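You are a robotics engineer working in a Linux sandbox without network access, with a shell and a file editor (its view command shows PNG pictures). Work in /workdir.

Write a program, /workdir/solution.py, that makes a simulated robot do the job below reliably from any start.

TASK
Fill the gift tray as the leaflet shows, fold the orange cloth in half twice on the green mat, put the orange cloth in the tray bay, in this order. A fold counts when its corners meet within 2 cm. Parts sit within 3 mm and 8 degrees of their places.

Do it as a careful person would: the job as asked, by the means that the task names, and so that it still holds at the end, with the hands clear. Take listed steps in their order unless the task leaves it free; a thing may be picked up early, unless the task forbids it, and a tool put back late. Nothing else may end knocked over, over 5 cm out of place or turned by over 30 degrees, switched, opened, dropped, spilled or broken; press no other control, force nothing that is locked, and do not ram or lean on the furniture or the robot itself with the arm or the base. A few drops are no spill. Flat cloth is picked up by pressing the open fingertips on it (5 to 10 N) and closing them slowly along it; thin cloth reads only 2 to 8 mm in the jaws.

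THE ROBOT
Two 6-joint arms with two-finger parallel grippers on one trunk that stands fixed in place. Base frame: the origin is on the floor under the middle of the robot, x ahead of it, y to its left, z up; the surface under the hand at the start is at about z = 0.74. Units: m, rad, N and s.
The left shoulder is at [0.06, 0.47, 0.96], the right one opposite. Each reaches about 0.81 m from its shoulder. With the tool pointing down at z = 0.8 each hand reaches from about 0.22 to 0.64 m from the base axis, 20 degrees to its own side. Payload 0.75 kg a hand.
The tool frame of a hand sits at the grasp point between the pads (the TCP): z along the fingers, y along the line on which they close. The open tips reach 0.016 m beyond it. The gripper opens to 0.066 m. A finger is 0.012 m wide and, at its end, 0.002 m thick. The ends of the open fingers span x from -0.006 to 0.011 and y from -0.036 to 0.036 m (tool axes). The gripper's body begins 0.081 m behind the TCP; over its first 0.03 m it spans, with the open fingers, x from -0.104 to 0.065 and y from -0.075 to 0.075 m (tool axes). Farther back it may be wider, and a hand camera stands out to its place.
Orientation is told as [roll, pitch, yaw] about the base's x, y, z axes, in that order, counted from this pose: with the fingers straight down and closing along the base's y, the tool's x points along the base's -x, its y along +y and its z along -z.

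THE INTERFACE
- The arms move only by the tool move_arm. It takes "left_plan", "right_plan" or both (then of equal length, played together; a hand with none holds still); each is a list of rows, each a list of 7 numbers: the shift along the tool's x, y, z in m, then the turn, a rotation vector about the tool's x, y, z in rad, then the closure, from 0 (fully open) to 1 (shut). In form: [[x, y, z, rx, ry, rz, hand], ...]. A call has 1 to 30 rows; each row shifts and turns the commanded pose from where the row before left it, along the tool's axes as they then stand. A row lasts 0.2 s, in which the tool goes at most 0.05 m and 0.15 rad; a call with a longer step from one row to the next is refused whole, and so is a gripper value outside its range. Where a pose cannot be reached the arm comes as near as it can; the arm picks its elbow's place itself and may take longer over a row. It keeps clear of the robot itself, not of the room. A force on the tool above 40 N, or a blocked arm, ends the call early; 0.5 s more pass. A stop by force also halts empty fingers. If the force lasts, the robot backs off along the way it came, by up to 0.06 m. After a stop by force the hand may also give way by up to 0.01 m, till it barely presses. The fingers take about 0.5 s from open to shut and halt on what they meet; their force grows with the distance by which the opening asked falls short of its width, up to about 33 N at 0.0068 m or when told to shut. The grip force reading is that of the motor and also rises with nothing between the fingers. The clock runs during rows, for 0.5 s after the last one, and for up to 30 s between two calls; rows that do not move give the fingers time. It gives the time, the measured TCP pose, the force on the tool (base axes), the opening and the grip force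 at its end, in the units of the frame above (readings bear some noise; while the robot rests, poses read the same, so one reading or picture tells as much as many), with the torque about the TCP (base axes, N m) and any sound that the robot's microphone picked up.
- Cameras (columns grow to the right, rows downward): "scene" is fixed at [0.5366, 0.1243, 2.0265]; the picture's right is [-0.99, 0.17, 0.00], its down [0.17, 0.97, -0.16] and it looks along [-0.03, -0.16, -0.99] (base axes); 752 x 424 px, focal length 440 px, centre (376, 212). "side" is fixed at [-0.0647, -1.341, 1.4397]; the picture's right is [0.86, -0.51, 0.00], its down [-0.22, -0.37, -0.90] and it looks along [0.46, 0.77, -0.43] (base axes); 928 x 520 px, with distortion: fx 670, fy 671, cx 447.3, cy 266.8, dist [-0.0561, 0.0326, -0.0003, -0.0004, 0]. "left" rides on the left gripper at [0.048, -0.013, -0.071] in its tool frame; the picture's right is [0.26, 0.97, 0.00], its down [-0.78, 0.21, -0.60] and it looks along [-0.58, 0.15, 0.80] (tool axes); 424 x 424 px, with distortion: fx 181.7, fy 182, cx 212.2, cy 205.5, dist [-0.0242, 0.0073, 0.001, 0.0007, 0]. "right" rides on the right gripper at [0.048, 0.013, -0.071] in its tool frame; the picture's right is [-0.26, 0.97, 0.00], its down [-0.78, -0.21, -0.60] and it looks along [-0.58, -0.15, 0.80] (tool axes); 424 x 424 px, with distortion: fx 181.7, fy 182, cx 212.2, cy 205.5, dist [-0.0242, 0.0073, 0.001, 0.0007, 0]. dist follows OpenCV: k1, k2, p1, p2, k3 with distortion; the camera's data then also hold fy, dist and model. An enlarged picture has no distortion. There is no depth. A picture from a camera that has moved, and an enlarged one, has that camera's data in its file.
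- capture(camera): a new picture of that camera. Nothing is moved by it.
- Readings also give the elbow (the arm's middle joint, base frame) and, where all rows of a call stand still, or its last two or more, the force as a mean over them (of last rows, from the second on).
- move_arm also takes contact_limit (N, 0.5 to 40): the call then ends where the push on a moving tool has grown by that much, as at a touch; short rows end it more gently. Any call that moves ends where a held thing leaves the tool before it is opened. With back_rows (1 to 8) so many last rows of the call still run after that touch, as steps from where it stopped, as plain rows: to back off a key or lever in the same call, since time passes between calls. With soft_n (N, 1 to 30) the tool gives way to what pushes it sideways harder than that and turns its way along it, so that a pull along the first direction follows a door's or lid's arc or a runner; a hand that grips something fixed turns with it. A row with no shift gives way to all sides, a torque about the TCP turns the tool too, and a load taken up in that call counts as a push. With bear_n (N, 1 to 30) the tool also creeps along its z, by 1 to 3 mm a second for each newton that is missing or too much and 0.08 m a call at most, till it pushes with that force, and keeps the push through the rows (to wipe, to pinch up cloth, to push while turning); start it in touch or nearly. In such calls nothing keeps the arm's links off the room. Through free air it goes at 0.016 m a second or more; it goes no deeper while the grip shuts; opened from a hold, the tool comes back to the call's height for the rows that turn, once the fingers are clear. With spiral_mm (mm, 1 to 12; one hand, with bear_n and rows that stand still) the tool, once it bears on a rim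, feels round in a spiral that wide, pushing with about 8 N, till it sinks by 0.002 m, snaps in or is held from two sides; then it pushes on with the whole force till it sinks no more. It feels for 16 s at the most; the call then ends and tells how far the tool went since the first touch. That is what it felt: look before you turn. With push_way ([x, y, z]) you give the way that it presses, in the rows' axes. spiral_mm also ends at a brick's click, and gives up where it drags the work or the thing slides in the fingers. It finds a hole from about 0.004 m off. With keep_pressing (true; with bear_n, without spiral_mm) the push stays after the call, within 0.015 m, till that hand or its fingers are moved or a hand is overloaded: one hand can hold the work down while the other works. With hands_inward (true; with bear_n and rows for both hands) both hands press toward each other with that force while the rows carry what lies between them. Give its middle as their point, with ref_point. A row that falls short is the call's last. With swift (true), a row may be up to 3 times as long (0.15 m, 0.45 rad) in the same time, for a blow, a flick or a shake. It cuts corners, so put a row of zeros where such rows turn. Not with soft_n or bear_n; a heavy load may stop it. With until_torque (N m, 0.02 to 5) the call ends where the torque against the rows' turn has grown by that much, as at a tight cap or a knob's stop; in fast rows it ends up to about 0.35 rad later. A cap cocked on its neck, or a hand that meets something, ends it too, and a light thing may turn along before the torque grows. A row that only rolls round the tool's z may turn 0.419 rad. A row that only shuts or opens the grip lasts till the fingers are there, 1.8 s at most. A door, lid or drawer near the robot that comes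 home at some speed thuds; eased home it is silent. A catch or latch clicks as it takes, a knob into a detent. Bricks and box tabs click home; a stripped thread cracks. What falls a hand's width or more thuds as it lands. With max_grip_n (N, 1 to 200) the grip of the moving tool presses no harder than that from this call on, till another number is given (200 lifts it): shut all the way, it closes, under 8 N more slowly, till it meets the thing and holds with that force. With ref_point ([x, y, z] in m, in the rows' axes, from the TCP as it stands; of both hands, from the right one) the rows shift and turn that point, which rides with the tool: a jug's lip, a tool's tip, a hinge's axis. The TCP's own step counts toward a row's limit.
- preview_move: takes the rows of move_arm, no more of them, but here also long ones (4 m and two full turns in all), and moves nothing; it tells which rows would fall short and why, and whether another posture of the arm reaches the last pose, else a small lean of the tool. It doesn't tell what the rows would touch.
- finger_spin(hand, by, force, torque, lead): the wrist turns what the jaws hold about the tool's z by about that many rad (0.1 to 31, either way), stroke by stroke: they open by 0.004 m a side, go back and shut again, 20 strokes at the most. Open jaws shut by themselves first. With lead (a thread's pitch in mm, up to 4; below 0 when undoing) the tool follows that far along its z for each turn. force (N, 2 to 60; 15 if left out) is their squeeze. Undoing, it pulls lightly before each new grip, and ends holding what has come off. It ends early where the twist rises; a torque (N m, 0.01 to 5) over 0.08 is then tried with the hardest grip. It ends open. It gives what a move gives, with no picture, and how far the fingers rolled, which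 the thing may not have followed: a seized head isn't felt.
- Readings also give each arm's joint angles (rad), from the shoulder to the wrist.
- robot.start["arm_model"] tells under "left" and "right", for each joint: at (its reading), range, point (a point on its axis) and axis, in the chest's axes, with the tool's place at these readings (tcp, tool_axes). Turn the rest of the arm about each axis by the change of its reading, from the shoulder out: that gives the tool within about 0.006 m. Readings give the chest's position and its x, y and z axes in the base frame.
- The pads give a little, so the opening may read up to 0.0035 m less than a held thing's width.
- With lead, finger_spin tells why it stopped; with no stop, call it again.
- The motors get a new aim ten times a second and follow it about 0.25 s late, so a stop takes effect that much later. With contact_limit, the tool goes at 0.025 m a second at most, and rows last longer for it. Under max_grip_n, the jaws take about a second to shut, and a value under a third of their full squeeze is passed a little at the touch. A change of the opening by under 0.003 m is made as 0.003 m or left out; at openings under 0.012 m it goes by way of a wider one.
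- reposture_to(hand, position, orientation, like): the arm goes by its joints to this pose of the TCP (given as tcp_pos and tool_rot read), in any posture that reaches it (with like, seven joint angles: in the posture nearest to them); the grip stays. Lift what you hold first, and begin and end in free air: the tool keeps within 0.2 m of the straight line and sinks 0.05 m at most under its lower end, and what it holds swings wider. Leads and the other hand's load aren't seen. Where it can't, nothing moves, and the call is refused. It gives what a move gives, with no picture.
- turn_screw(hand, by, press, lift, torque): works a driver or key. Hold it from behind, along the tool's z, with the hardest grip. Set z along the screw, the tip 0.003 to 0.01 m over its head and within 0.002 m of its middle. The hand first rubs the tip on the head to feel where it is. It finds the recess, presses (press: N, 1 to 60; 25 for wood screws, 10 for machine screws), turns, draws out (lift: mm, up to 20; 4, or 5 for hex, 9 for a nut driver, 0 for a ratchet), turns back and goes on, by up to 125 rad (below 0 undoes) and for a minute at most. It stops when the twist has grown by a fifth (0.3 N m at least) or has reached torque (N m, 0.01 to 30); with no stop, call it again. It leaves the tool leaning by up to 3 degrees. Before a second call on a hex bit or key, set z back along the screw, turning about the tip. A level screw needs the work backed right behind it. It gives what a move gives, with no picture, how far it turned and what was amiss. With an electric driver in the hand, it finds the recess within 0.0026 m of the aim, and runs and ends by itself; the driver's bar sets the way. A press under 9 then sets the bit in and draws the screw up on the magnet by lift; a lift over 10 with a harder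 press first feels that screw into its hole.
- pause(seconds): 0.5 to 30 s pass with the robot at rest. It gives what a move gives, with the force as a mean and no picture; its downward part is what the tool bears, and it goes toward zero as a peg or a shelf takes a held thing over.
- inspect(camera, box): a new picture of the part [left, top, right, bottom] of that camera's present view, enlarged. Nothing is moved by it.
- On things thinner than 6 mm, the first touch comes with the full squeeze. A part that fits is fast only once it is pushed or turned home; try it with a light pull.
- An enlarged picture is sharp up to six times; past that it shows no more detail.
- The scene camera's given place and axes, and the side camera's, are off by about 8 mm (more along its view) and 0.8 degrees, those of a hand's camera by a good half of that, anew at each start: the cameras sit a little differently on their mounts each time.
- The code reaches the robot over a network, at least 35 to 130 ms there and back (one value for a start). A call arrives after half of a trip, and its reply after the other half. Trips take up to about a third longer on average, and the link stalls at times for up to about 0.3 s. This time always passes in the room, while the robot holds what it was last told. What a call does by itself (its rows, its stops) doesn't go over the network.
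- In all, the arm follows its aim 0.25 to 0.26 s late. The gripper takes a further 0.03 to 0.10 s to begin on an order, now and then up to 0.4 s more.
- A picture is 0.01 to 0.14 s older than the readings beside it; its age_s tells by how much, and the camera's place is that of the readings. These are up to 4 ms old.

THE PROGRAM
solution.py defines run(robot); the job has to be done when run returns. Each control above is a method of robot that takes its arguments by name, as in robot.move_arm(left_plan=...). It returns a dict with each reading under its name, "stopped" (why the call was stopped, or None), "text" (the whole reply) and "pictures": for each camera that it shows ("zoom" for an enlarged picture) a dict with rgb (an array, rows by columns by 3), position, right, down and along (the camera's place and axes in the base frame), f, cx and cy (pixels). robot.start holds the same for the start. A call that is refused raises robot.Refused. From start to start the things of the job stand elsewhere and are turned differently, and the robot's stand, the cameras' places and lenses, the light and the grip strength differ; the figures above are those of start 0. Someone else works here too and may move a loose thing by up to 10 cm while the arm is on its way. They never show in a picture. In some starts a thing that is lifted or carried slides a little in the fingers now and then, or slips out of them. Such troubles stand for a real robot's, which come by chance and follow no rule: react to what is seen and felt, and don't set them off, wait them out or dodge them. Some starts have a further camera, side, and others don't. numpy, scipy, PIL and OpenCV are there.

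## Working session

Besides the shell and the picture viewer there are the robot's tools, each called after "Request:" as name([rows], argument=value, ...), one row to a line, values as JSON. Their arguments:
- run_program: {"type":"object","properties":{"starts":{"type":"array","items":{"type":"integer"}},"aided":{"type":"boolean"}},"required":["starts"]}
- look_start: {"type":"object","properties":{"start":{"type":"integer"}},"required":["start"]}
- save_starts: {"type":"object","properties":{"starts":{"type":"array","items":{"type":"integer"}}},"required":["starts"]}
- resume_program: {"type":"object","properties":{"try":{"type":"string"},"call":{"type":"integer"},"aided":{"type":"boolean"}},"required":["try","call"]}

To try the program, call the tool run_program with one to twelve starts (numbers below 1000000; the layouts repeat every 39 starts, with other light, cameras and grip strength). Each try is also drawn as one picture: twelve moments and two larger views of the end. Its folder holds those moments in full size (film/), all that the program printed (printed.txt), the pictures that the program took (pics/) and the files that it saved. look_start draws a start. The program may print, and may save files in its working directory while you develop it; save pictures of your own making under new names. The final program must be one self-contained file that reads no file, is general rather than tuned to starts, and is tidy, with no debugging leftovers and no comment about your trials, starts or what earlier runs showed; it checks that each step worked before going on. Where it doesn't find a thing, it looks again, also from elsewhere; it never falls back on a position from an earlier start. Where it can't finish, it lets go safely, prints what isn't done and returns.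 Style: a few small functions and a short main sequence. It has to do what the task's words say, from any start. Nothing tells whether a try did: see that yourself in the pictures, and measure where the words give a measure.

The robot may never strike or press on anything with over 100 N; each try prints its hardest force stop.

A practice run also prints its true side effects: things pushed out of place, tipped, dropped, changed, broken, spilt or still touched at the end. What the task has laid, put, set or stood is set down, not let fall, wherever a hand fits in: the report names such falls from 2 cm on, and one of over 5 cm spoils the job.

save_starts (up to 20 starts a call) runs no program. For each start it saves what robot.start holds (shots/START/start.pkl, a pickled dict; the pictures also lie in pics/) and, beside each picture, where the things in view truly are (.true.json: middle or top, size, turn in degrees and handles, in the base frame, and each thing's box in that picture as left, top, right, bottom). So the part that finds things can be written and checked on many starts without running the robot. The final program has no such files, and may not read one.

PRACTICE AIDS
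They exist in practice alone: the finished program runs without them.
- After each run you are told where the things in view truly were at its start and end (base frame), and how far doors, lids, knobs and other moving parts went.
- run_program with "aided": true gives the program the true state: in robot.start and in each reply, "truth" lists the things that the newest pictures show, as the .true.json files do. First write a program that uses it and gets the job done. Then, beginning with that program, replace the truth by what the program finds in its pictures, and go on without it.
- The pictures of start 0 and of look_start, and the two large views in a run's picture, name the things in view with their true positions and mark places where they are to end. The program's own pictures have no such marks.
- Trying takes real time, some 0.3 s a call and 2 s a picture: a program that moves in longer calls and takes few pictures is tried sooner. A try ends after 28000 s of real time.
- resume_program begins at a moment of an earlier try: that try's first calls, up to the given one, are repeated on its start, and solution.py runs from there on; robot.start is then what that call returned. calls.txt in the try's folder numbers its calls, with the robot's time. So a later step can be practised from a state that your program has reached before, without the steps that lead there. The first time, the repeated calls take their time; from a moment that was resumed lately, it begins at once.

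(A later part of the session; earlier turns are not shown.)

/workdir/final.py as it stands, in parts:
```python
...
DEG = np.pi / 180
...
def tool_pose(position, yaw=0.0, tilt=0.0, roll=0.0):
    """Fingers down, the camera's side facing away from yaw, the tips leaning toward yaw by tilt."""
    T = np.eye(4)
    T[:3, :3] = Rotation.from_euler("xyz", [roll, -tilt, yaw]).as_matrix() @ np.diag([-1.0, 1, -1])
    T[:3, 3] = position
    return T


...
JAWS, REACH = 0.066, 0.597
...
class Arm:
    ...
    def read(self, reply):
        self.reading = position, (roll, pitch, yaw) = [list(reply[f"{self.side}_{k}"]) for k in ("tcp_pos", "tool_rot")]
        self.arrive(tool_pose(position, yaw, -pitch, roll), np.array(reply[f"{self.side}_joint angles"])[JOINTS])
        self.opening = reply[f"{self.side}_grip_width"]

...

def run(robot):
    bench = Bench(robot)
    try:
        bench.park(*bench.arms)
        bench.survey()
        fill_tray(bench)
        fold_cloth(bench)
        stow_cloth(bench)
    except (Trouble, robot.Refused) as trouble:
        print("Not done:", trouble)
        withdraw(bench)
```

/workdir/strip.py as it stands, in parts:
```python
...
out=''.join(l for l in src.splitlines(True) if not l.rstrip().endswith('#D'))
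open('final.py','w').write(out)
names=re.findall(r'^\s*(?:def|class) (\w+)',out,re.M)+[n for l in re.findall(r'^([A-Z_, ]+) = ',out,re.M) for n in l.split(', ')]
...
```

Request:
run_program(starts=[118,241,324,405,488,569,650,732,813,894,974,1041])

```text
start 118: the program ran to its end; ended at 381 s after 254 calls; force stops 0; side effects: none; picture: runs/170_start118/film.png
truly, at the start (base frame, m): incense stand middle [0.493, -0.096, 0.757], turned 58.0 degrees; blue powder jar middle [0.398, -0.11, 0.765], turned -89.0 degrees; brass bell middle [0.353, -0.034, 0.779], turned 152.0 degrees; green powder jar middle [0.579, -0.018, 0.765], turned -121.0 degrees; brass candlestick middle [0.477, -0.012, 0.763], turned -71.0 degrees; white candle middle [0.261, -0.127, 0.765], turned -165.0 degrees; stubby incense stick middle [0.26, -0.024, 0.758], turned -95.0 degrees; orange cloth middle [0.484, 0.206, 0.742], its own corners [[0.321, 0.377, 0.74], [0.307, 0.048, 0.74], [0.647, 0.033, 0.74], [0.661, 0.363, 0.74]], 100% lying open; green mat top [0.547, 0.02, 0.74], turned -90.0 degrees; tray bay top [0.365, -0.285, 0.745], turned -90.0 degrees; red-lined gift tray middle [0.396, -0.285, 0.752], turned -90.0 degrees
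truly, at the end (base frame, m): incense stand middle [0.512, -0.19, 0.769], turned 56.0 degrees; blue powder jar middle [0.513, -0.231, 0.777], turned -89.0 degrees; brass bell middle [0.511, -0.282, 0.791], turned 152.0 degrees; green powder jar middle [0.511, -0.331, 0.777], turned 148.0 degrees; brass candlestick middle [0.513, -0.377, 0.775], turned -56.0 degrees; white candle middle [0.513, -0.376, 0.807], turned -167.0 degrees; stubby incense stick middle [0.512, -0.189, 0.792], turned -95.0 degrees; orange cloth middle [0.375, -0.277, 0.751], its own corners [[0.307, -0.19, 0.745], [0.31, -0.194, 0.748], [0.3, -0.198, 0.755], [0.326, -0.194, 0.745]], 23% lying open; green mat top [0.547, 0.02, 0.74], turned -90.0 degrees; tray bay top [0.365, -0.285, 0.745], turned -90.0 degrees; gold parcel middle [0.337, -0.675, 0.757], turned -85.0 degrees; wick packet middle [0.447, -0.675, 0.755], turned -93.0 degrees; teal box lid flap middle [0.412, -0.783, 0.741], turned to 0.0 degrees (shut 90.0, open 0.0); teal box left lid wing middle [0.276, -0.896, 0.741], turned to 0.0 degrees (shut 90.0, open 0.0); teal box lid middle [0.412, -0.899, 0.741], turned to 0.0 degrees (shut 90.0, open 0.0)
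truly, parts that move: teal box lid flap turns from 90 (shut) to 0 (open) degrees: 0 at the start, 0 to 0 on the way, 0 at the end; teal box left lid wing turns from 90 (shut) to 0 (open) degrees: 0 at the start, 0 to 0 on the way, 0 at the end; teal box lid turns from 90 (shut) to 0 (open) degrees: 0 at the start, 0 to 0 on the way, 0 at the end

start 241: the program ran to its end; ended at 456 s after 281 calls; force stops 0; side effects: none; picture: runs/170_start241/film.png
truly, at the start (base frame, m): incense stand middle [0.546, -0.181, 0.757], turned -30.0 degrees; blue powder jar middle [0.379, -0.103, 0.765], turned 17.0 degrees; brass bell middle [0.618, -0.109, 0.779], turned -124.0 degrees; green powder jar middle [0.47, -0.202, 0.765], turned 163.0 degrees; brass candlestick middle [0.455, -0.122, 0.763], turned -78.0 degrees; white candle middle [0.314, -0.145, 0.765], turned 74.0 degrees; stubby incense stick middle [0.633, -0.212, 0.758], turned -41.0 degrees; orange cloth middle [0.491, 0.099, 0.742], its own corners [[0.31, 0.251, 0.74], [0.333, -0.078, 0.74], [0.672, -0.055, 0.74], [0.649, 0.275, 0.74]], 100% lying open; green mat top [0.547, -0.08, 0.74], turned -90.0 degrees; tray bay top [0.365, -0.385, 0.745], turned -90.0 degrees; red-lined gift tray middle [0.396, -0.385, 0.752], turned -90.0 degrees
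truly, at the end (base frame, m): incense stand middle [0.512, -0.292, 0.769], turned -33.0 degrees; blue powder jar middle [0.514, -0.332, 0.777], turned 11.0 degrees; brass bell middle [0.512, -0.382, 0.791], turned 121.0 degrees; green powder jar middle [0.513, -0.431, 0.777], turned 163.0 degrees; brass candlestick middle [0.512, -0.477, 0.775], turned -78.0 degrees; white candle middle [0.513, -0.477, 0.807], turned 74.0 degrees; stubby incense stick middle [0.512, -0.292, 0.792], turned -165.0 degrees; orange cloth middle [0.379, -0.382, 0.749], its own corners [[0.315, -0.297, 0.745], [0.323, -0.301, 0.749], [0.319, -0.296, 0.75], [0.314, -0.3, 0.745]], 20% lying open; green mat top [0.547, -0.08, 0.74], turned -90.0 degrees; tray bay top [0.365, -0.385, 0.745], turned -90.0 degrees; gold parcel middle [0.337, -0.775, 0.757], turned -85.0 degrees; wick packet middle [0.447, -0.775, 0.755], turned -93.0 degrees; floor fan vanes middle [0.447, 0.784, 0.99], turned to 0.0 degrees (shut 0.0, open 180.0); red-lined gift tray middle [0.396, -0.385, 0.752], turned -90.0 degrees; teal box lid flap middle [0.412, -0.883, 0.741], turned to 0.0 degrees (shut 90.0, open 0.0)
truly, parts that move: floor fan vanes turns from 0 (shut) to 180 (open) degrees: 0 at the start, 0 to 0 on the way, 0 at the end; teal box lid flap turns from 90 (shut) to 0 (open) degrees: 0 at the start, 0 to 0 on the way, 0 at the end

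start 324: the program ran to its end; ended at 469 s after 283 calls; force stops 0; side effects: none; picture: runs/170_start324/film.png
truly, at the start (base frame, m): incense stand middle [0.384, -0.133, 0.757], turned 12.0 degrees; blue powder jar middle [0.564, -0.191, 0.765], turned 104.0 degrees; brass bell middle [0.626, -0.204, 0.779], turned -90.0 degrees; green powder jar middle [0.473, -0.18, 0.765], turned -114.0 degrees; brass candlestick middle [0.331, -0.193, 0.763], turned 169.0 degrees; white candle middle [0.447, -0.124, 0.765], turned -30.0 degrees; stubby incense stick middle [0.274, -0.158, 0.758], turned -166.0 degrees; orange cloth middle [0.423, 0.176, 0.742], its own corners [[0.263, 0.35, 0.74], [0.243, 0.021, 0.74], [0.583, 0.0, 0.74], [0.602, 0.331, 0.74]], 100% lying open; green mat top [0.547, -0.08, 0.74], turned -90.0 degrees; tray bay top [0.365, -0.385, 0.745], turned -90.0 degrees; red-lined gift tray middle [0.396, -0.385, 0.752], turned -90.0 degrees
truly, at the end (base frame, m): incense stand middle [0.511, -0.29, 0.769], turned 11.0 degrees; blue powder jar middle [0.512, -0.332, 0.777], turned 117.0 degrees; brass bell middle [0.513, -0.382, 0.791], turned 180.0 degrees; green powder jar middle [0.513, -0.431, 0.777], turned -114.0 degrees; brass candlestick middle [0.513, -0.476, 0.775], turned 168.0 degrees; white candle middle [0.513, -0.476, 0.807], turned -32.0 degrees; stubby incense stick middle [0.511, -0.29, 0.792], turned -166.0 degrees; orange cloth middle [0.397, 0.128, 0.745], its own corners [[0.33, 0.21, 0.741], [0.326, 0.216, 0.741], [0.33, 0.217, 0.742], [0.34, 0.205, 0.74]], 25% lying open; green mat top [0.547, -0.08, 0.74], turned -90.0 degrees; tray bay top [0.365, -0.385, 0.745], turned -90.0 degrees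; gold parcel middle [0.337, -0.775, 0.757], turned -85.0 degrees; wick packet middle [0.447, -0.775, 0.755], turned -93.0 degrees; floor fan vanes middle [0.447, 0.785, 0.99], turned to 0.0 degrees (shut 0.0, open 180.0); red-lined gift tray middle [0.396, -0.385, 0.752], turned -90.0 degrees; teal box lid flap middle [0.412, -0.883, 0.741], turned to 0.0 degrees (shut 90.0, open 0.0)
truly, parts that move: floor fan vanes turns from 0 (shut) to 180 (open) degrees: 0 at the start, 0 to 0 on the way, 0 at the end; teal box lid flap turns from 90 (shut) to 0 (open) degrees: 0 at the start, 0 to 0 on the way, 0 at the end
Not done: the folded cloth could not be picked up

start 405: the program ran to its end; ended at 393 s after 248 calls; force stops 0; side effects: none; picture: runs/170_start405/film.png
truly, at the start (base frame, m): incense stand middle [0.546, -0.187, 0.757], turned 12.0 degrees; blue powder jar middle [0.389, -0.192, 0.765], turned -138.0 degrees; brass bell middle [0.647, -0.26, 0.779], turned -146.0 degrees; green powder jar middle [0.542, -0.258, 0.765], turned -66.0 degrees; brass candlestick middle [0.369, -0.274, 0.763], turned 18.0 degrees; white candle middle [0.29, -0.215, 0.765], turned 85.0 degrees; stubby incense stick middle [0.472, -0.289, 0.758], turned -131.0 degrees; orange cloth middle [0.448, 0.077, 0.742], its own corners [[0.265, 0.227, 0.74], [0.292, -0.102, 0.74], [0.631, -0.074, 0.74], [0.603, 0.255, 0.74]], 100% lying open; green mat top [0.597, -0.13, 0.74], turned -90.0 degrees; tray bay top [0.415, -0.435, 0.745], turned -90.0 degrees; red-lined gift tray middle [0.446, -0.435, 0.752], turned -90.0 degrees
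truly, at the end (base frame, m): incense stand middle [0.563, -0.34, 0.769], turned -43.0 degrees; blue powder jar middle [0.563, -0.382, 0.777], turned -138.0 degrees; brass bell middle [0.563, -0.433, 0.791], turned 123.0 degrees; green powder jar middle [0.563, -0.481, 0.777], turned -66.0 degrees; brass candlestick middle [0.562, -0.528, 0.775], turned 18.0 degrees; white candle middle [0.562, -0.527, 0.807], turned 85.0 degrees; stubby incense stick middle [0.563, -0.341, 0.792], turned -131.0 degrees; orange cloth middle [0.427, -0.426, 0.751], its own corners [[0.37, -0.334, 0.745], [0.369, -0.338, 0.746], [0.356, -0.346, 0.748], [0.366, -0.346, 0.745]], 22% lying open; green mat top [0.597, -0.13, 0.74], turned -90.0 degrees; tray bay top [0.415, -0.435, 0.745], turned -90.0 degrees; gold parcel middle [0.387, -0.825, 0.757], turned -85.0 degrees; floor fan vanes middle [0.497, 0.735, 0.99], turned to 0.0 degrees (shut 0.0, open 180.0); red-lined gift tray middle [0.446, -0.435, 0.752], turned -90.0 degrees; wick packet middle [0.497, -0.825, 0.755], turned -93.0 degrees
truly, parts that move: floor fan vanes turns from 0 (shut) to 180 (open) degrees: 0 at the start, 0 to 0 on the way, 0 at the end; teal box lid flap turns from 90 (shut) to 0 (open) degrees: 0 at the start, 0 to 0 on the way, 0 at the end

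start 488: the program ran to its end; ended at 431 s after 267 calls; force stops 0; side effects: none; picture: runs/170_start488/film.png
truly, at the start (base frame, m): incense stand middle [0.441, -0.216, 0.757], turned 123.0 degrees; blue powder jar middle [0.556, -0.293, 0.765], turned 106.0 degrees; brass bell middle [0.447, -0.288, 0.779], turned -110.0 degrees; green powder jar middle [0.585, -0.22, 0.765], turned -39.0 degrees; brass candlestick middle [0.362, -0.216, 0.763], turned 79.0 degrees; white candle middle [0.36, -0.303, 0.765], turned -97.0 degrees; stubby incense stick middle [0.3, -0.198, 0.758], turned -62.0 degrees; orange cloth middle [0.436, 0.045, 0.742], its own corners [[0.227, 0.156, 0.74], [0.318, -0.161, 0.74], [0.645, -0.068, 0.74], [0.554, 0.25, 0.74]], 100% lying open; green mat top [0.547, -0.18, 0.74], turned -90.0 degrees; tray bay top [0.365, -0.485, 0.745], turned -90.0 degrees; red-lined gift tray middle [0.396, -0.485, 0.752], turned -90.0 degrees
truly, at the end (base frame, m): incense stand middle [0.512, -0.392, 0.769], turned 123.0 degrees; blue powder jar middle [0.512, -0.433, 0.777], turned 105.0 degrees; brass bell middle [0.512, -0.482, 0.791], turned -110.0 degrees; green powder jar middle [0.512, -0.531, 0.777], turned -24.0 degrees; brass candlestick middle [0.512, -0.577, 0.775], turned 79.0 degrees; white candle middle [0.513, -0.576, 0.807], turned -97.0 degrees; stubby incense stick middle [0.511, -0.392, 0.792], turned -59.0 degrees; orange cloth middle [0.374, -0.49, 0.75], its own corners [[0.303, -0.408, 0.746], [0.305, -0.417, 0.746], [0.299, -0.412, 0.748], [0.316, -0.4, 0.745]], 22% lying open; green mat top [0.547, -0.18, 0.74], turned -90.0 degrees; tray bay top [0.365, -0.485, 0.745], turned -90.0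 degrees; floor fan vanes middle [0.447, 0.685, 0.99], turned to 0.0 degrees (shut 0.0, open 180.0); red-lined gift tray middle [0.396, -0.485, 0.752], turned -90.0 degrees; gold parcel middle [0.337, -0.875, 0.757], turned -85.0 degrees; wick packet middle [0.447, -0.875, 0.755], turned -93.0 degrees
truly, parts that move: floor fan vanes turns from 0 (shut) to 180 (open) degrees: 0 at the start, 0 to 0 on the way, 0 at the end; teal box lid flap turns from 90 (shut) to 0 (open) degrees: 0 at the start, 0 to 0 on the way, 0 at the end

start 569: the program ran to its end; ended at 408 s after 247 calls; force stops 0; side effects: none; picture: runs/170_start569/film.png
truly, at the start (base frame, m): incense stand middle [0.413, 0.004, 0.757], turned 39.0 degrees; blue powder jar middle [0.369, -0.059, 0.765], turned 48.0 degrees; brass bell middle [0.544, -0.05, 0.779], turned 88.0 degrees; green powder jar middle [0.603, -0.204, 0.765], turned 78.0 degrees; brass candlestick middle [0.243, -0.092, 0.763], turned -125.0 degrees; white candle middle [0.47, -0.085, 0.765], turned 63.0 degrees; stubby incense stick middle [0.477, -0.135, 0.758], turned -83.0 degrees; orange cloth middle [0.424, 0.258, 0.742], its own corners [[0.282, 0.447, 0.74], [0.23, 0.122, 0.74], [0.565, 0.067, 0.74], [0.618, 0.393, 0.74]], 100% lying open; green mat top [0.547, 0.02, 0.74], turned -90.0 degrees; tray bay top [0.365, -0.285, 0.745], turned -90.0 degrees; red-lined gift tray middle [0.396, -0.285, 0.752], turned -90.0 degrees
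truly, at the end (base frame, m): incense stand middle [0.513, -0.19, 0.769], turned 40.0 degrees; blue powder jar middle [0.514, -0.231, 0.777], turned 48.0 degrees; brass bell middle [0.514, -0.281, 0.791], turned -15.0 degrees; green powder jar middle [0.513, -0.33, 0.777], turned 124.0 degrees; brass candlestick middle [0.514, -0.376, 0.775], turned -35.0 degrees; white candle middle [0.515, -0.376, 0.807], turned 58.0 degrees; stubby incense stick middle [0.513, -0.19, 0.792], turned -80.0 degrees; orange cloth middle [0.382, -0.278, 0.748], its own corners [[0.314, -0.189, 0.745], [0.321, -0.193, 0.747], [0.309, -0.202, 0.75], [0.326, -0.196, 0.745]], 22% lying open; green mat top [0.547, 0.02, 0.74], turned -90.0 degrees; tray bay top [0.367, -0.285, 0.745], turned -90.0 degrees; gold parcel middle [0.337, -0.675, 0.757], turned -85.0 degrees; wick packet middle [0.447, -0.675, 0.755], turned -93.0 degrees; teal box lid flap middle [0.412, -0.783, 0.741], turned to 0.0 degrees (shut 90.0, open 0.0); teal box left lid wing middle [0.275, -0.896, 0.741], turned to 0.0 degrees (shut 90.0, open 0.0); teal box lid middle [0.412, -0.9, 0.741], turned to 0.0 degrees (shut 90.0, open 0.0)
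truly, parts that move: teal box lid flap turns from 90 (shut) to 0 (open) degrees: 0 at the start, 0 to 0 on the way, 0 at the end; teal box left lid wing turns from 90 (shut) to 0 (open) degrees: 0 at the start, 0 to 0 on the way, 0 at the end; teal box lid turns from 90 (shut) to 0 (open) degrees: 0 at the start, 0 to 0 on the way, 0 at the end

start 650: the program ran to its end; ended at 410 s after 265 calls; force stops 0; side effects: none; picture: runs/170_start650/film.png
truly, at the start (base frame, m): incense stand middle [0.64, -0.279, 0.757], turned 61.0 degrees; blue powder jar middle [0.573, -0.253, 0.765], turned -34.0 degrees; brass bell middle [0.311, -0.193, 0.779], turned 134.0 degrees; green powder jar middle [0.404, -0.229, 0.765], turned 25.0 degrees; brass candlestick middle [0.429, -0.147, 0.763], turned -25.0 degrees; white candle middle [0.499, -0.204, 0.765], turned -28.0 degrees; stubby incense stick middle [0.668, -0.196, 0.758], turned -98.0 degrees; orange cloth middle [0.529, 0.063, 0.742], its own corners [[0.359, 0.227, 0.74], [0.359, -0.102, 0.74], [0.699, -0.103, 0.74], [0.699, 0.227, 0.74]], 100% lying open; green mat top [0.597, -0.13, 0.74], turned -90.0 degrees; tray bay top [0.415, -0.435, 0.745], turned -90.0 degrees; red-lined gift tray middle [0.446, -0.435, 0.752], turned -90.0 degrees
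truly, at the end (base frame, m): incense stand middle [0.562, -0.341, 0.769], turned -12.0 degrees; blue powder jar middle [0.563, -0.382, 0.777], turned -34.0 degrees; brass bell middle [0.561, -0.433, 0.791], turned 132.0 degrees; green powder jar middle [0.561, -0.481, 0.777], turned 25.0 degrees; brass candlestick middle [0.562, -0.526, 0.775], turned -25.0 degrees; white candle middle [0.563, -0.526, 0.807], turned -28.0 degrees; stubby incense stick middle [0.562, -0.341, 0.792], turned 170.0 degrees; orange cloth middle [0.426, -0.427, 0.75], its own corners [[0.357, -0.343, 0.748], [0.36, -0.352, 0.749], [0.351, -0.348, 0.75], [0.359, -0.343, 0.745]], 21% lying open; green mat top [0.597, -0.13, 0.74], turned -90.0 degrees; tray bay top [0.415, -0.435, 0.745], turned -90.0 degrees; gold parcel middle [0.387, -0.825, 0.757], turned -85.0 degrees; floor fan vanes middle [0.497, 0.734, 0.99], turned to 0.0 degrees (shut 0.0, open 180.0); red-lined gift tray middle [0.446, -0.435, 0.752], turned -90.0 degrees; wick packet middle [0.497, -0.825, 0.755], turned -93.0 degrees
truly, parts that move: floor fan vanes turns from 0 (shut) to 180 (open) degrees: 0 at the start, 0 to 0 on the way, 0 at the end; teal box lid flap turns from 90 (shut) to 0 (open) degrees: 0 at the start, 0 to 0 on the way, 0 at the end

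start 732: the program ran to its end; ended at 367 s after 232 calls; force stops 0; side effects: none; picture: runs/170_start732/film.png
truly, at the start (base frame, m): incense stand middle [0.526, -0.206, 0.757], turned -169.0 degrees; blue powder jar middle [0.605, -0.418, 0.765], turned 145.0 degrees; brass bell middle [0.572, -0.301, 0.779], turned 139.0 degrees; green powder jar middle [0.358, -0.265, 0.765], turned -14.0 degrees; brass candlestick middle [0.28, -0.298, 0.763], turned -128.0 degrees; white candle middle [0.461, -0.225, 0.765], turned -2.0 degrees; stubby incense stick middle [0.427, -0.302, 0.758], turned 3.0 degrees; orange cloth middle [0.439, 0.009, 0.742], its own corners [[0.257, 0.16, 0.74], [0.282, -0.168, 0.74], [0.621, -0.144, 0.74], [0.596, 0.185, 0.74]], 100% lying open; green mat top [0.547, -0.18, 0.74], turned -90.0 degrees; tray bay top [0.365, -0.485, 0.745], turned -90.0 degrees; red-lined gift tray middle [0.396, -0.485, 0.752], turned -90.0 degrees
truly, at the end (base frame, m): incense stand middle [0.513, -0.391, 0.769], turned -171.0 degrees; blue powder jar middle [0.513, -0.432, 0.777], turned 55.0 degrees; brass bell middle [0.513, -0.482, 0.791], turned 140.0 degrees; green powder jar middle [0.513, -0.531, 0.777], turned -14.0 degrees; brass candlestick middle [0.512, -0.578, 0.775], turned -127.0 degrees; white candle middle [0.512, -0.577, 0.807], turned -2.0 degrees; stubby incense stick middle [0.514, -0.391, 0.792], turned 4.0 degrees; orange cloth middle [0.379, -0.493, 0.749], its own corners [[0.316, -0.406, 0.746], [0.319, -0.401, 0.745], [0.317, -0.403, 0.746], [0.322, -0.41, 0.745]], 21% lying open; green mat top [0.547, -0.18, 0.74], turned -90.0 degrees; tray bay top [0.365, -0.485, 0.745], turned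 -90.0 degrees; floor fan vanes middle [0.447, 0.685, 0.99], turned to 0.0 degrees (shut 0.0, open 180.0); red-lined gift tray middle [0.396, -0.485, 0.752], turned -90.0 degrees; gold parcel middle [0.337, -0.875, 0.757], turned -85.0 degrees; wick packet middle [0.447, -0.875, 0.755], turned -93.0 degrees
truly, parts that move: floor fan vanes turns from 0 (shut) to 180 (open) degrees: 0 at the start, 0 to 0 on the way, 0 at the end; teal box lid flap turns from 90 (shut) to 0 (open) degrees: 0 at the start, 0 to 0 on the way, 0 at the end

start 813: the program ran to its end; ended at 426 s after 279 calls; force stops 0; side effects: none; picture: runs/170_start813/film.png
truly, at the start (base frame, m): incense stand middle [0.524, -0.1, 0.757], turned 119.0 degrees; blue powder jar middle [0.286, -0.112, 0.765], turned -64.0 degrees; brass bell middle [0.364, -0.065, 0.779], turned 131.0 degrees; green powder jar middle [0.516, -0.01, 0.765], turned -110.0 degrees; brass candlestick middle [0.582, -0.116, 0.763], turned -123.0 degrees; white candle middle [0.425, -0.001, 0.765], turned 16.0 degrees; stubby incense stick middle [0.298, -0.035, 0.758], turned 1.0 degrees; orange cloth middle [0.42, 0.235, 0.742], its own corners [[0.271, 0.418, 0.74], [0.231, 0.09, 0.74], [0.569, 0.049, 0.74], [0.608, 0.377, 0.74]], 100% lying open; green mat top [0.547, 0.02, 0.74], turned -90.0 degrees; tray bay top [0.365, -0.285, 0.745], turned -90.0 degrees; gold parcel middle [0.337, -0.675, 0.757], turned -85.0 degrees; teal box lid flap middle [0.412, -0.783, 0.741], turned to 0.0 degrees (shut 90.0, open 0.0); wick packet middle [0.447, -0.675, 0.755], turned -93.0 degrees; teal box left lid wing middle [0.276, -0.896, 0.741], turned to 0.0 degrees (shut 90.0, open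 0.0); teal box lid middle [0.412, -0.899, 0.741], turned to 0.0 degrees (shut 90.0, open 0.0); teal box right lid wing middle [0.548, -0.896, 0.741], turned to 0.0 degrees (shut 90.0, open 0.0)
truly, at the end (base frame, m): incense stand middle [0.513, -0.19, 0.769], turned 45.0 degrees; blue powder jar middle [0.513, -0.232, 0.777], turned -63.0 degrees; brass bell middle [0.512, -0.282, 0.791], turned 130.0 degrees; green powder jar middle [0.513, -0.331, 0.777], turned -96.0 degrees; brass candlestick middle [0.513, -0.378, 0.775], turned -78.0 degrees; white candle middle [0.513, -0.377, 0.807], turned 16.0 degrees; stubby incense stick middle [0.513, -0.19, 0.792], turned 1.0 degrees; orange cloth middle [0.375, -0.28, 0.75], its own corners [[0.323, -0.184, 0.745], [0.326, -0.199, 0.746], [0.317, -0.193, 0.745], [0.317, -0.202, 0.745]], 20% lying open; green mat top [0.547, 0.02, 0.74], turned -90.0 degrees; tray bay top [0.365, -0.285, 0.745], turned -90.0 degrees; gold parcel middle [0.337, -0.675, 0.757], turned -85.0 degrees; wick packet middle [0.447, -0.675, 0.755], turned -93.0 degrees; teal box lid flap middle [0.412, -0.783, 0.741], turned to 0.0 degrees (shut 90.0, open 0.0); teal box left lid wing middle [0.276, -0.896, 0.741], turned to 0.0 degrees (shut 90.0, open 0.0); teal box lid middle [0.412, -0.899, 0.741], turned to 0.0 degrees (shut 90.0, open 0.0)
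truly, parts that move: teal box lid flap turns from 90 (shut) to 0 (open) degrees: 0 at the start, 0 to 0 on the way, 0 at the end; teal box left lid wing turns from 90 (shut) to 0 (open) degrees: 0 at the start, 0 to 0 on the way, 0 at the end; teal box lid turns from 90 (shut) to 0 (open) degrees: 0 at the start, 0 to 0 on the way, 0 at the end; teal box right lid wing turns from 90 (shut) to 0 (open) degrees: 0 at the start, 0 to 0 on the way, 0 at the end

start 894: the program ran to its end; ended at 424 s after 275 calls; force stops 0; side effects: none; picture: runs/170_start894/film.png
truly, at the start (base frame, m): incense stand middle [0.586, -0.135, 0.757], turned -35.0 degrees; blue powder jar middle [0.349, -0.141, 0.765], turned -58.0 degrees; brass bell middle [0.511, -0.205, 0.779], turned 55.0 degrees; green powder jar middle [0.372, -0.208, 0.765], turned -166.0 degrees; brass candlestick middle [0.284, -0.201, 0.763], turned 75.0 degrees; white candle middle [0.471, -0.147, 0.765], turned 16.0 degrees; stubby incense stick middle [0.452, -0.111, 0.758], turned 92.0 degrees; orange cloth middle [0.47, 0.129, 0.742], its own corners [[0.285, 0.276, 0.74], [0.316, -0.051, 0.74], [0.655, -0.021, 0.74], [0.624, 0.308, 0.74]], 100% lying open; green mat top [0.547, -0.08, 0.74], turned -90.0 degrees; tray bay top [0.365, -0.385, 0.745], turned -90.0 degrees; red-lined gift tray middle [0.396, -0.385, 0.752], turned -90.0 degrees
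truly, at the end (base frame, m): incense stand middle [0.513, -0.29, 0.769], turned -163.0 degrees; blue powder jar middle [0.513, -0.331, 0.777], turned -58.0 degrees; brass bell middle [0.513, -0.382, 0.791], turned 55.0 degrees; green powder jar middle [0.512, -0.431, 0.777], turned -169.0 degrees; brass candlestick middle [0.511, -0.477, 0.775], turned 77.0 degrees; white candle middle [0.511, -0.477, 0.807], turned 15.0 degrees; stubby incense stick middle [0.513, -0.289, 0.792], turned 77.0 degrees; orange cloth middle [0.376, -0.38, 0.749], its own corners [[0.32, -0.288, 0.745], [0.313, -0.298, 0.747], [0.306, -0.295, 0.747], [0.314, -0.297, 0.745]], 23% lying open; green mat top [0.547, -0.08, 0.74], turned -90.0 degrees; tray bay top [0.365, -0.385, 0.745], turned -90.0 degrees; gold parcel middle [0.337, -0.775, 0.757], turned -85.0 degrees; wick packet middle [0.447, -0.775, 0.755], turned -93.0 degrees; floor fan vanes middle [0.447, 0.784, 0.99], turned to 0.0 degrees (shut 0.0, open 180.0); red-lined gift tray middle [0.396, -0.385, 0.752], turned -90.0 degrees; teal box lid flap middle [0.412, -0.883, 0.741], turned to 0.0 degrees (shut 90.0, open 0.0)
truly, parts that move: floor fan vanes turns from 0 (shut) to 180 (open) degrees: 0 at the start, 0 to 0 on the way, 0 at the end; teal box lid flap turns from 90 (shut) to 0 (open) degrees: 0 at the start, 0 to 0 on the way, 0 at the end

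start 974: the program ran to its end; ended at 389 s after 242 calls; force stops 0; side effects: none; picture: runs/170_start974/film.png
truly, at the start (base frame, m): incense stand middle [0.407, -0.208, 0.757], turned 118.0 degrees; blue powder jar middle [0.455, -0.102, 0.765], turned 173.0 degrees; brass bell middle [0.598, -0.296, 0.779], turned -93.0 degrees; green powder jar middle [0.591, -0.14, 0.765], turned -22.0 degrees; brass candlestick middle [0.378, -0.113, 0.763], turned 104.0 degrees; white candle middle [0.474, -0.182, 0.765], turned -21.0 degrees; stubby incense stick middle [0.339, -0.207, 0.758], turned 32.0 degrees; orange cloth middle [0.429, 0.117, 0.742], its own corners [[0.278, 0.299, 0.74], [0.242, -0.029, 0.74], [0.58, -0.067, 0.74], [0.616, 0.262, 0.74]], 100% lying open; green mat top [0.547, -0.08, 0.74], turned -90.0 degrees; tray bay top [0.365, -0.385, 0.745], turned -90.0 degrees; red-lined gift tray middle [0.396, -0.385, 0.752], turned -90.0 degrees
truly, at the end (base frame, m): incense stand middle [0.513, -0.291, 0.769], turned 117.0 degrees; blue powder jar middle [0.512, -0.332, 0.777], turned 172.0 degrees; brass bell middle [0.512, -0.383, 0.791], turned -93.0 degrees; green powder jar middle [0.512, -0.431, 0.777], turned 23.0 degrees; brass candlestick middle [0.513, -0.478, 0.775], turned 104.0 degrees; white candle middle [0.512, -0.477, 0.807], turned -21.0 degrees; stubby incense stick middle [0.514, -0.291, 0.792], turned 33.0 degrees; orange cloth middle [0.37, -0.386, 0.749], its own corners [[0.299, -0.304, 0.746], [0.3, -0.313, 0.749], [0.297, -0.306, 0.749], [0.306, -0.299, 0.745]], 23% lying open; green mat top [0.547, -0.08, 0.74], turned -90.0 degrees; tray bay top [0.365, -0.385, 0.745], turned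 -90.0 degrees; gold parcel middle [0.337, -0.775, 0.757], turned -85.0 degrees; wick packet middle [0.447, -0.775, 0.755], turned -93.0 degrees; floor fan vanes middle [0.447, 0.784, 0.99], turned to 0.0 degrees (shut 0.0, open 180.0); red-lined gift tray middle [0.396, -0.385, 0.752], turned -90.0 degrees; teal box lid flap middle [0.412, -0.883, 0.741], turned to 0.0 degrees (shut 90.0, open 0.0)
truly, parts that move: floor fan vanes turns from 0 (shut) to 180 (open) degrees: 0 at the start, 0 to 0 on the way, 0 at the end; teal box lid flap turns from 90 (shut) to 0 (open) degrees: 0 at the start, 0 to 0 on the way, 0 at the end

start 1041: the program ran to its end; ended at 414 s after 273 calls; force stops 0; side effects: none; picture: runs/170_start1041/film.png
truly, at the start (base frame, m): incense stand middle [0.525, -0.314, 0.757], turned -153.0 degrees; blue powder jar middle [0.499, -0.257, 0.765], turned -121.0 degrees; brass bell middle [0.665, -0.249, 0.779], turned 115.0 degrees; green powder jar middle [0.668, -0.36, 0.765], turned 100.0 degrees; brass candlestick middle [0.395, -0.237, 0.763], turned -125.0 degrees; white candle middle [0.453, -0.316, 0.765], turned 129.0 degrees; stubby incense stick middle [0.568, -0.272, 0.758], turned 13.0 degrees; orange cloth middle [0.486, 0.018, 0.742], its own corners [[0.305, 0.17, 0.74], [0.327, -0.158, 0.74], [0.667, -0.136, 0.74], [0.644, 0.193, 0.74]], 100% lying open; green mat top [0.597, -0.18, 0.74], turned -90.0 degrees; tray bay top [0.415, -0.485, 0.745], turned -90.0 degrees; red-lined gift tray middle [0.446, -0.485, 0.752], turned -90.0 degrees
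truly, at the end (base frame, m): incense stand middle [0.563, -0.392, 0.769], turned -152.0 degrees; blue powder jar middle [0.562, -0.432, 0.777], turned -121.0 degrees; brass bell middle [0.563, -0.483, 0.791], turned 28.0 degrees; green powder jar middle [0.563, -0.531, 0.777], turned 145.0 degrees; brass candlestick middle [0.562, -0.576, 0.775], turned -122.0 degrees; white candle middle [0.562, -0.576, 0.807], turned 128.0 degrees; stubby incense stick middle [0.563, -0.391, 0.792], turned 13.0 degrees; orange cloth middle [0.428, -0.481, 0.751], its own corners [[0.364, -0.394, 0.746], [0.369, -0.398, 0.746], [0.353, -0.397, 0.745], [0.368, -0.402, 0.745]], 22% lying open; green mat top [0.597, -0.18, 0.74], turned -90.0 degrees; tray bay top [0.415, -0.485, 0.745], turned -90.0 degrees; floor fan vanes middle [0.497, 0.684, 0.99], turned to 0.0 degrees (shut 0.0, open 180.0); red-lined gift tray middle [0.446, -0.485, 0.752], turned -90.0 degrees; gold parcel middle [0.387, -0.875, 0.757], turned -85.0 degrees; wick packet middle [0.497, -0.875, 0.755], turned -93.0 degrees
truly, parts that move: floor fan vanes turns from 0 (shut) to 180 (open) degrees: 0 at the start, 0 to 0 on the way, 0 at the end; teal box lid flap turns from 90 (shut) to 0 (open) degrees: 0 at the start, 0 to 0 on the way, 0 at the end
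```

```bash
cd /workdir; cp solution.py old/final_170.py; tail -n 3 runs/170_start*/printed.txt | cut -c1-200
```

```text
==> runs/170_start1041/printed.txt <==

==> runs/170_start118/printed.txt <==

==> runs/170_start241/printed.txt <==

==> runs/170_start324/printed.txt <==
Not done: the folded cloth could not be picked up

==> runs/170_start405/printed.txt <==

==> runs/170_start488/printed.txt <==

==> runs/170_start569/printed.txt <==

==> runs/170_start650/printed.txt <==

==> runs/170_start732/printed.txt <==

==> runs/170_start813/printed.txt <==

==> runs/170_start894/printed.txt <==

==> runs/170_start974/printed.txt <==
```

```bash
cd /workdir; ls runs/170_start324/pics/*.png | tail -14 | xargs -n1 basename | tr '\n' ' '; tail -42 runs/170_start324/calls.txt | tr '\n' ';'; python3 - <<'E'
from PIL import Image, ImageDraw
import glob,numpy as np,os
fs=sorted(glob.glob('runs/170_start324/pics/*.png'))[-8:]+sorted(glob.glob('runs/170_start118/pics/*.png'))[-3:]+sorted(glob.glob('runs/170_start488/pics/*.png'))[-3:]+sorted(glob.glob('runs/170_start241/pics/*.png'))[-2:-1]
W=Image.new('RGB',(5*380,3*380))
for i,f in enumerate(fs):
    im=Image.open(f).convert('RGB')
    if 'zoom' in f:
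        a=np.array(im).astype(int);m=(a[...,0]>150)&(a[...,1]>90)&(a[...,1]<a[...,0]*.8)&(a[...,2]<70)
        ys,xs=np.nonzero(m);cx,cy=np.median(xs),np.median(ys);r=np.sqrt(len(xs))*1.05
        im=im.crop((cx-r,cy-r,cx+r,cy+r))
    im=im.resize((380,380)); ImageDraw.Draw(im).text((3,3),f[14:]); W.paste(im,(380*(i%5),380*(i//5)))
W.save('m1.png')
E
```

```text
267_left.png 269_left.png 276_zoom.png 280_left.png 282_left.png 284_left.png 294_zoom.png 296_right.png 302_zoom.png 304_right.png 310_zoom.png 312_right.png 318_zoom.png 320_right.png 242 371.3 s capture;243 373.7 s move_arm;244 373.8 s capture;245 375.4 s move_arm;246 375.5 s capture;247 377.9 s move_arm;248 379.9 s move_arm;249 382.2 s move_arm;250 384.6 s move_arm;251 387.4 s move_arm;252 389.8 s move_arm;253 391.2 s move_arm;254 394.8 s move_arm;255 394.8 s inspect;256 399.6 s move_arm;257 399.6 s capture;258 403.0 s move_arm;259 406.2 s move_arm;260 407.2 s move_arm;261 412.8 s move_arm;262 412.9 s inspect;263 417.6 s move_arm;264 417.6 s capture;265 421.0 s move_arm;266 424.2 s move_arm;267 425.2 s move_arm;268 430.8 s move_arm;269 430.9 s inspect;270 435.6 s move_arm;271 435.7 s capture;272 439.0 s move_arm;273 442.2 s move_arm;274 443.2 s move_arm;275 448.8 s move_arm;276 448.9 s inspect;277 453.6 s move_arm;278 453.6 s capture;279 457.0 s move_arm;280 460.2 s move_arm;281 461.2 s move_arm;282 466.8 s move_arm;283 468.6 s move_arm;
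```

View /workdir/m1.png

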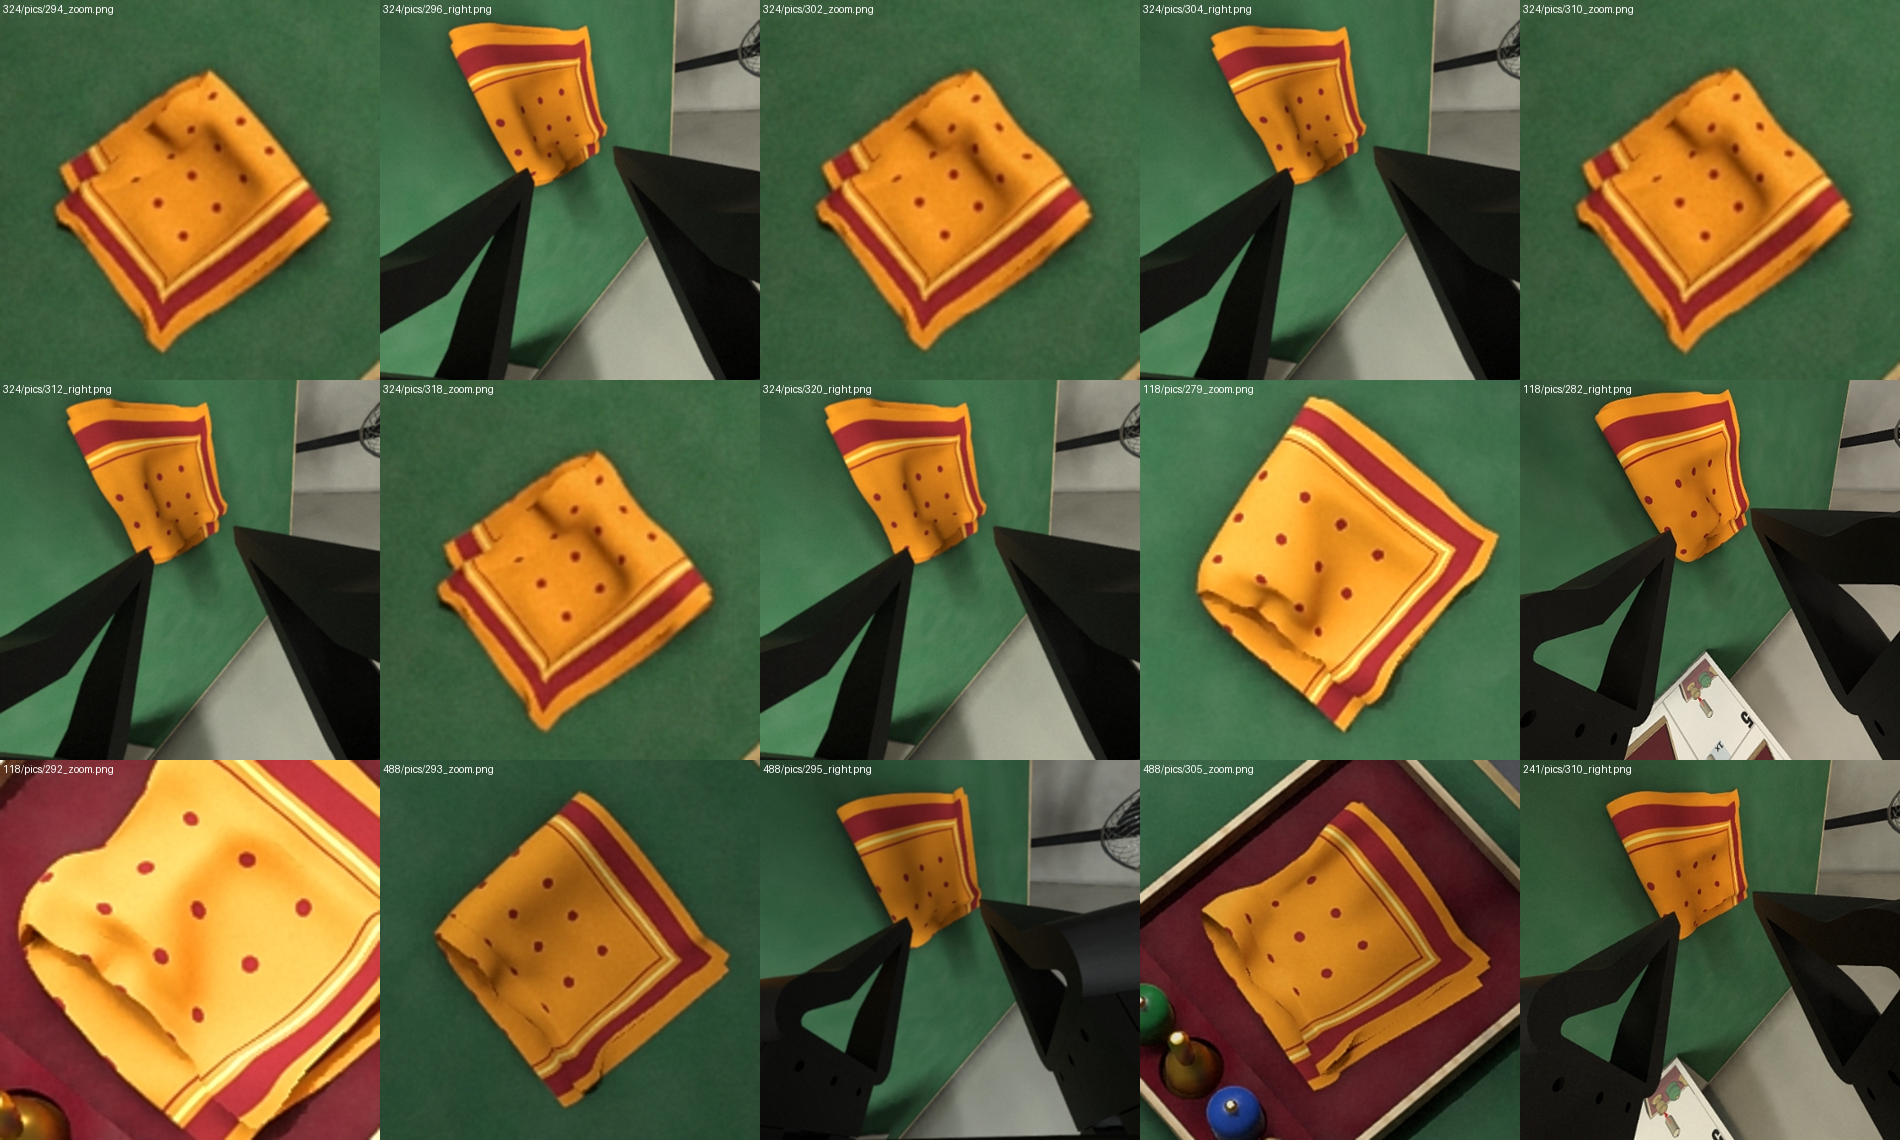

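View /workdir/runs/170_start324/film.png

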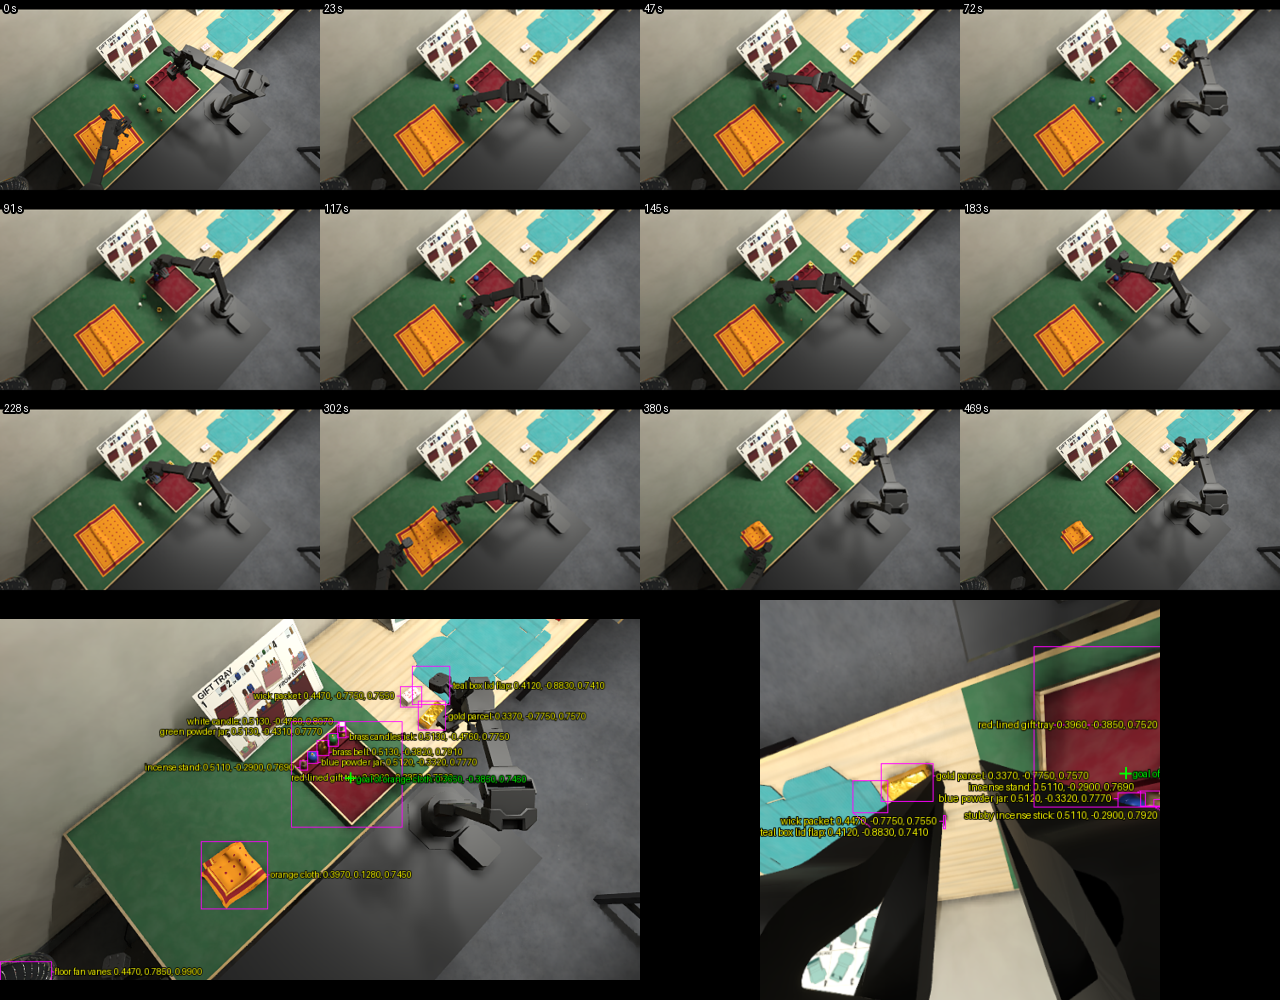

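```bash
cd /workdir; for d in runs/170_start*; do echo -n "$(basename $d): "; ls $d/pics/*.png | tail -42 | xargs -n1 basename | sed -E 's/[0-9]+_(.).*/\1/' | tr -d '\n'; echo; done
python3 - <<'E'
s=open('final.py').read()
s=s[:s.index('def run(robot):')]+'''
def run(robot):
    r=robot.start
    def show(tag,r):
        print(tag,r['right_tcp_pos'],r['right_grip_width'],r['right_gripper_force'],r['right_contact_force'])
        robot.capture(camera='right')
    show('start',r)
    ro,pi,ya=r['right_tool_rot'];R=tool_pose((0,0,0),ya,-pi,ro)[:3,:3]
    def row(v,c): return [*map(float,R.T@np.array(v)),0.,0.,0.,float(c)]
    d=.0225*np.array([0,np.cos(40*DEG),-np.sin(40*DEG)]);c0=1-.045/JAWS
    show('wait',robot.move_arm(right_plan=[row((0,0,0),1)]*4))
    for dz in (-.003,-.003):
        robot.move_arm(right_plan=[row(-d/3+(0,0,.004),1-(1-c0)*k/3) for k in (1,2,3)]+[row((0,-.01,0),c0)]*1+[row((0,.01,0),c0)])
        show('down',robot.move_arm(right_plan=[row((0,0,(-.012+dz)/4),c0)]*4))
        r=robot.move_arm(right_plan=[row(d/11,c0+(1-c0)*k/11) for k in range(1,12)]+[row((0,0,0),1)]*2)
        show('shut',r)
        if r['right_grip_width']>.0007: break
'''
open('solution.py','w').write(s)
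E
```

```text
170_start1041: rrrrrrrrrrrrrrrrrrrrrrrrzllzlrlllllzlllzrz
170_start118: rrrrrrrrrrrrrrrrrrrrrrrrzllzlrlllllzlllzrz
170_start241: rrrrrrrrrrrrrrrrrrrrrzllzlrzlrlllllzlllzrz
170_start324: rrrrrrrrrrrrrrrrrrrzllzlrlllllzlllzrzrzrzr
170_start405: rrrrrrrrrrrrrrrrrrrrrrrrzllzlrlllllzlllzrz
170_start488: rrrrrrrrrrrrrrrrrrrrrrrrzllzlrlllllzlllzrz
170_start569: rrrrrrrrrrrrrrrrrrrrrzllzlrzlrlllllzlllzrz
170_start650: rrrrrrrrrrrrrrrrrrrrrrrrzllzlrlllllzlllzrz
170_start732: rrrrrrrrrrrrrrrrrrrrrrrrzllzlrlllllzlllzrz
170_start813: rrrrrrrrrrrrrrrrrrrrrzllzlrzlrlllllzlllzrz
170_start894: rrrrrrrrrrrrrrrrrrrrrrrrzllzlrlllllzlllzrz
170_start974: rrrrrrrrrrrrrrrrrrrrrrrrzllzlrlllllzlllzrz
```

Request:
resume_program(try="runs/170_start324", call=259)

```text
start 324: the program ran to its end; ended at 420 s after 13 calls; force stops 0; side effects: gift cloth is still touched; picture: runs/171_start324/film.png
truly, at the start (base frame, m): incense stand middle [0.384, -0.133, 0.757], turned 12.0 degrees; blue powder jar middle [0.564, -0.191, 0.765], turned 104.0 degrees; brass bell middle [0.626, -0.204, 0.779], turned -90.0 degrees; green powder jar middle [0.473, -0.18, 0.765], turned -114.0 degrees; brass candlestick middle [0.331, -0.193, 0.763], turned 169.0 degrees; white candle middle [0.447, -0.124, 0.765], turned -30.0 degrees; stubby incense stick middle [0.274, -0.158, 0.758], turned -166.0 degrees; orange cloth middle [0.423, 0.176, 0.742], its own corners [[0.263, 0.35, 0.74], [0.243, 0.021, 0.74], [0.583, 0.0, 0.74], [0.602, 0.331, 0.74]], 100% lying open; green mat top [0.547, -0.08, 0.74], turned -90.0 degrees; tray bay top [0.365, -0.385, 0.745], turned -90.0 degrees; red-lined gift tray middle [0.396, -0.385, 0.752], turned -90.0 degrees
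truly, at the end (base frame, m): incense stand middle [0.511, -0.29, 0.769], turned 11.0 degrees; blue powder jar middle [0.512, -0.332, 0.777], turned 117.0 degrees; brass bell middle [0.513, -0.382, 0.791], turned 180.0 degrees; green powder jar middle [0.513, -0.431, 0.777], turned -114.0 degrees; brass candlestick middle [0.513, -0.476, 0.775], turned 168.0 degrees; white candle middle [0.513, -0.476, 0.807], turned -32.0 degrees; stubby incense stick middle [0.511, -0.29, 0.792], turned -166.0 degrees; orange cloth middle [0.397, 0.129, 0.745], its own corners [[0.33, 0.211, 0.742], [0.326, 0.217, 0.743], [0.331, 0.219, 0.742], [0.34, 0.203, 0.74]], 23% lying open; green mat top [0.547, -0.08, 0.74], turned -90.0 degrees; tray bay top [0.365, -0.385, 0.745], turned -90.0 degrees; floor fan vanes middle [0.447, 0.785, 0.99], turned to 0.0 degrees (shut 0.0, open 180.0); red-lined gift tray middle [0.396, -0.385, 0.752], turned -90.0 degrees
truly, parts that move: floor fan vanes turns from 0 (shut) to 180 (open) degrees: 0 at the start, 0 to 0 on the way, 0 at the end; teal box lid flap turns from 90 (shut) to 0 (open) degrees: 0 at the start, 0 to 0 on the way, 0 at the end
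start [0.3822, 0.0632, 0.7397] 0.0 26.1 [-7.5, -9.2, 4.8]
wait [0.3823, 0.0634, 0.7397] 0.0 26.3 [-5.7, -9.0, 3.7]
down [0.382, 0.0454, 0.7513] 0.0445 0.1 [-5.3, -8.6, 3.0]
shut [0.3814, 0.0634, 0.7364] 0.0 25.5 [-4.4, -6.2, 3.7]
down [0.3814, 0.0461, 0.7486] 0.0445 0.1 [-5.4, -6.6, 5.4]
shut [0.3842, 0.065, 0.7345] 0.0017 7.3 [-7.6, -10.6, 4.9]
```

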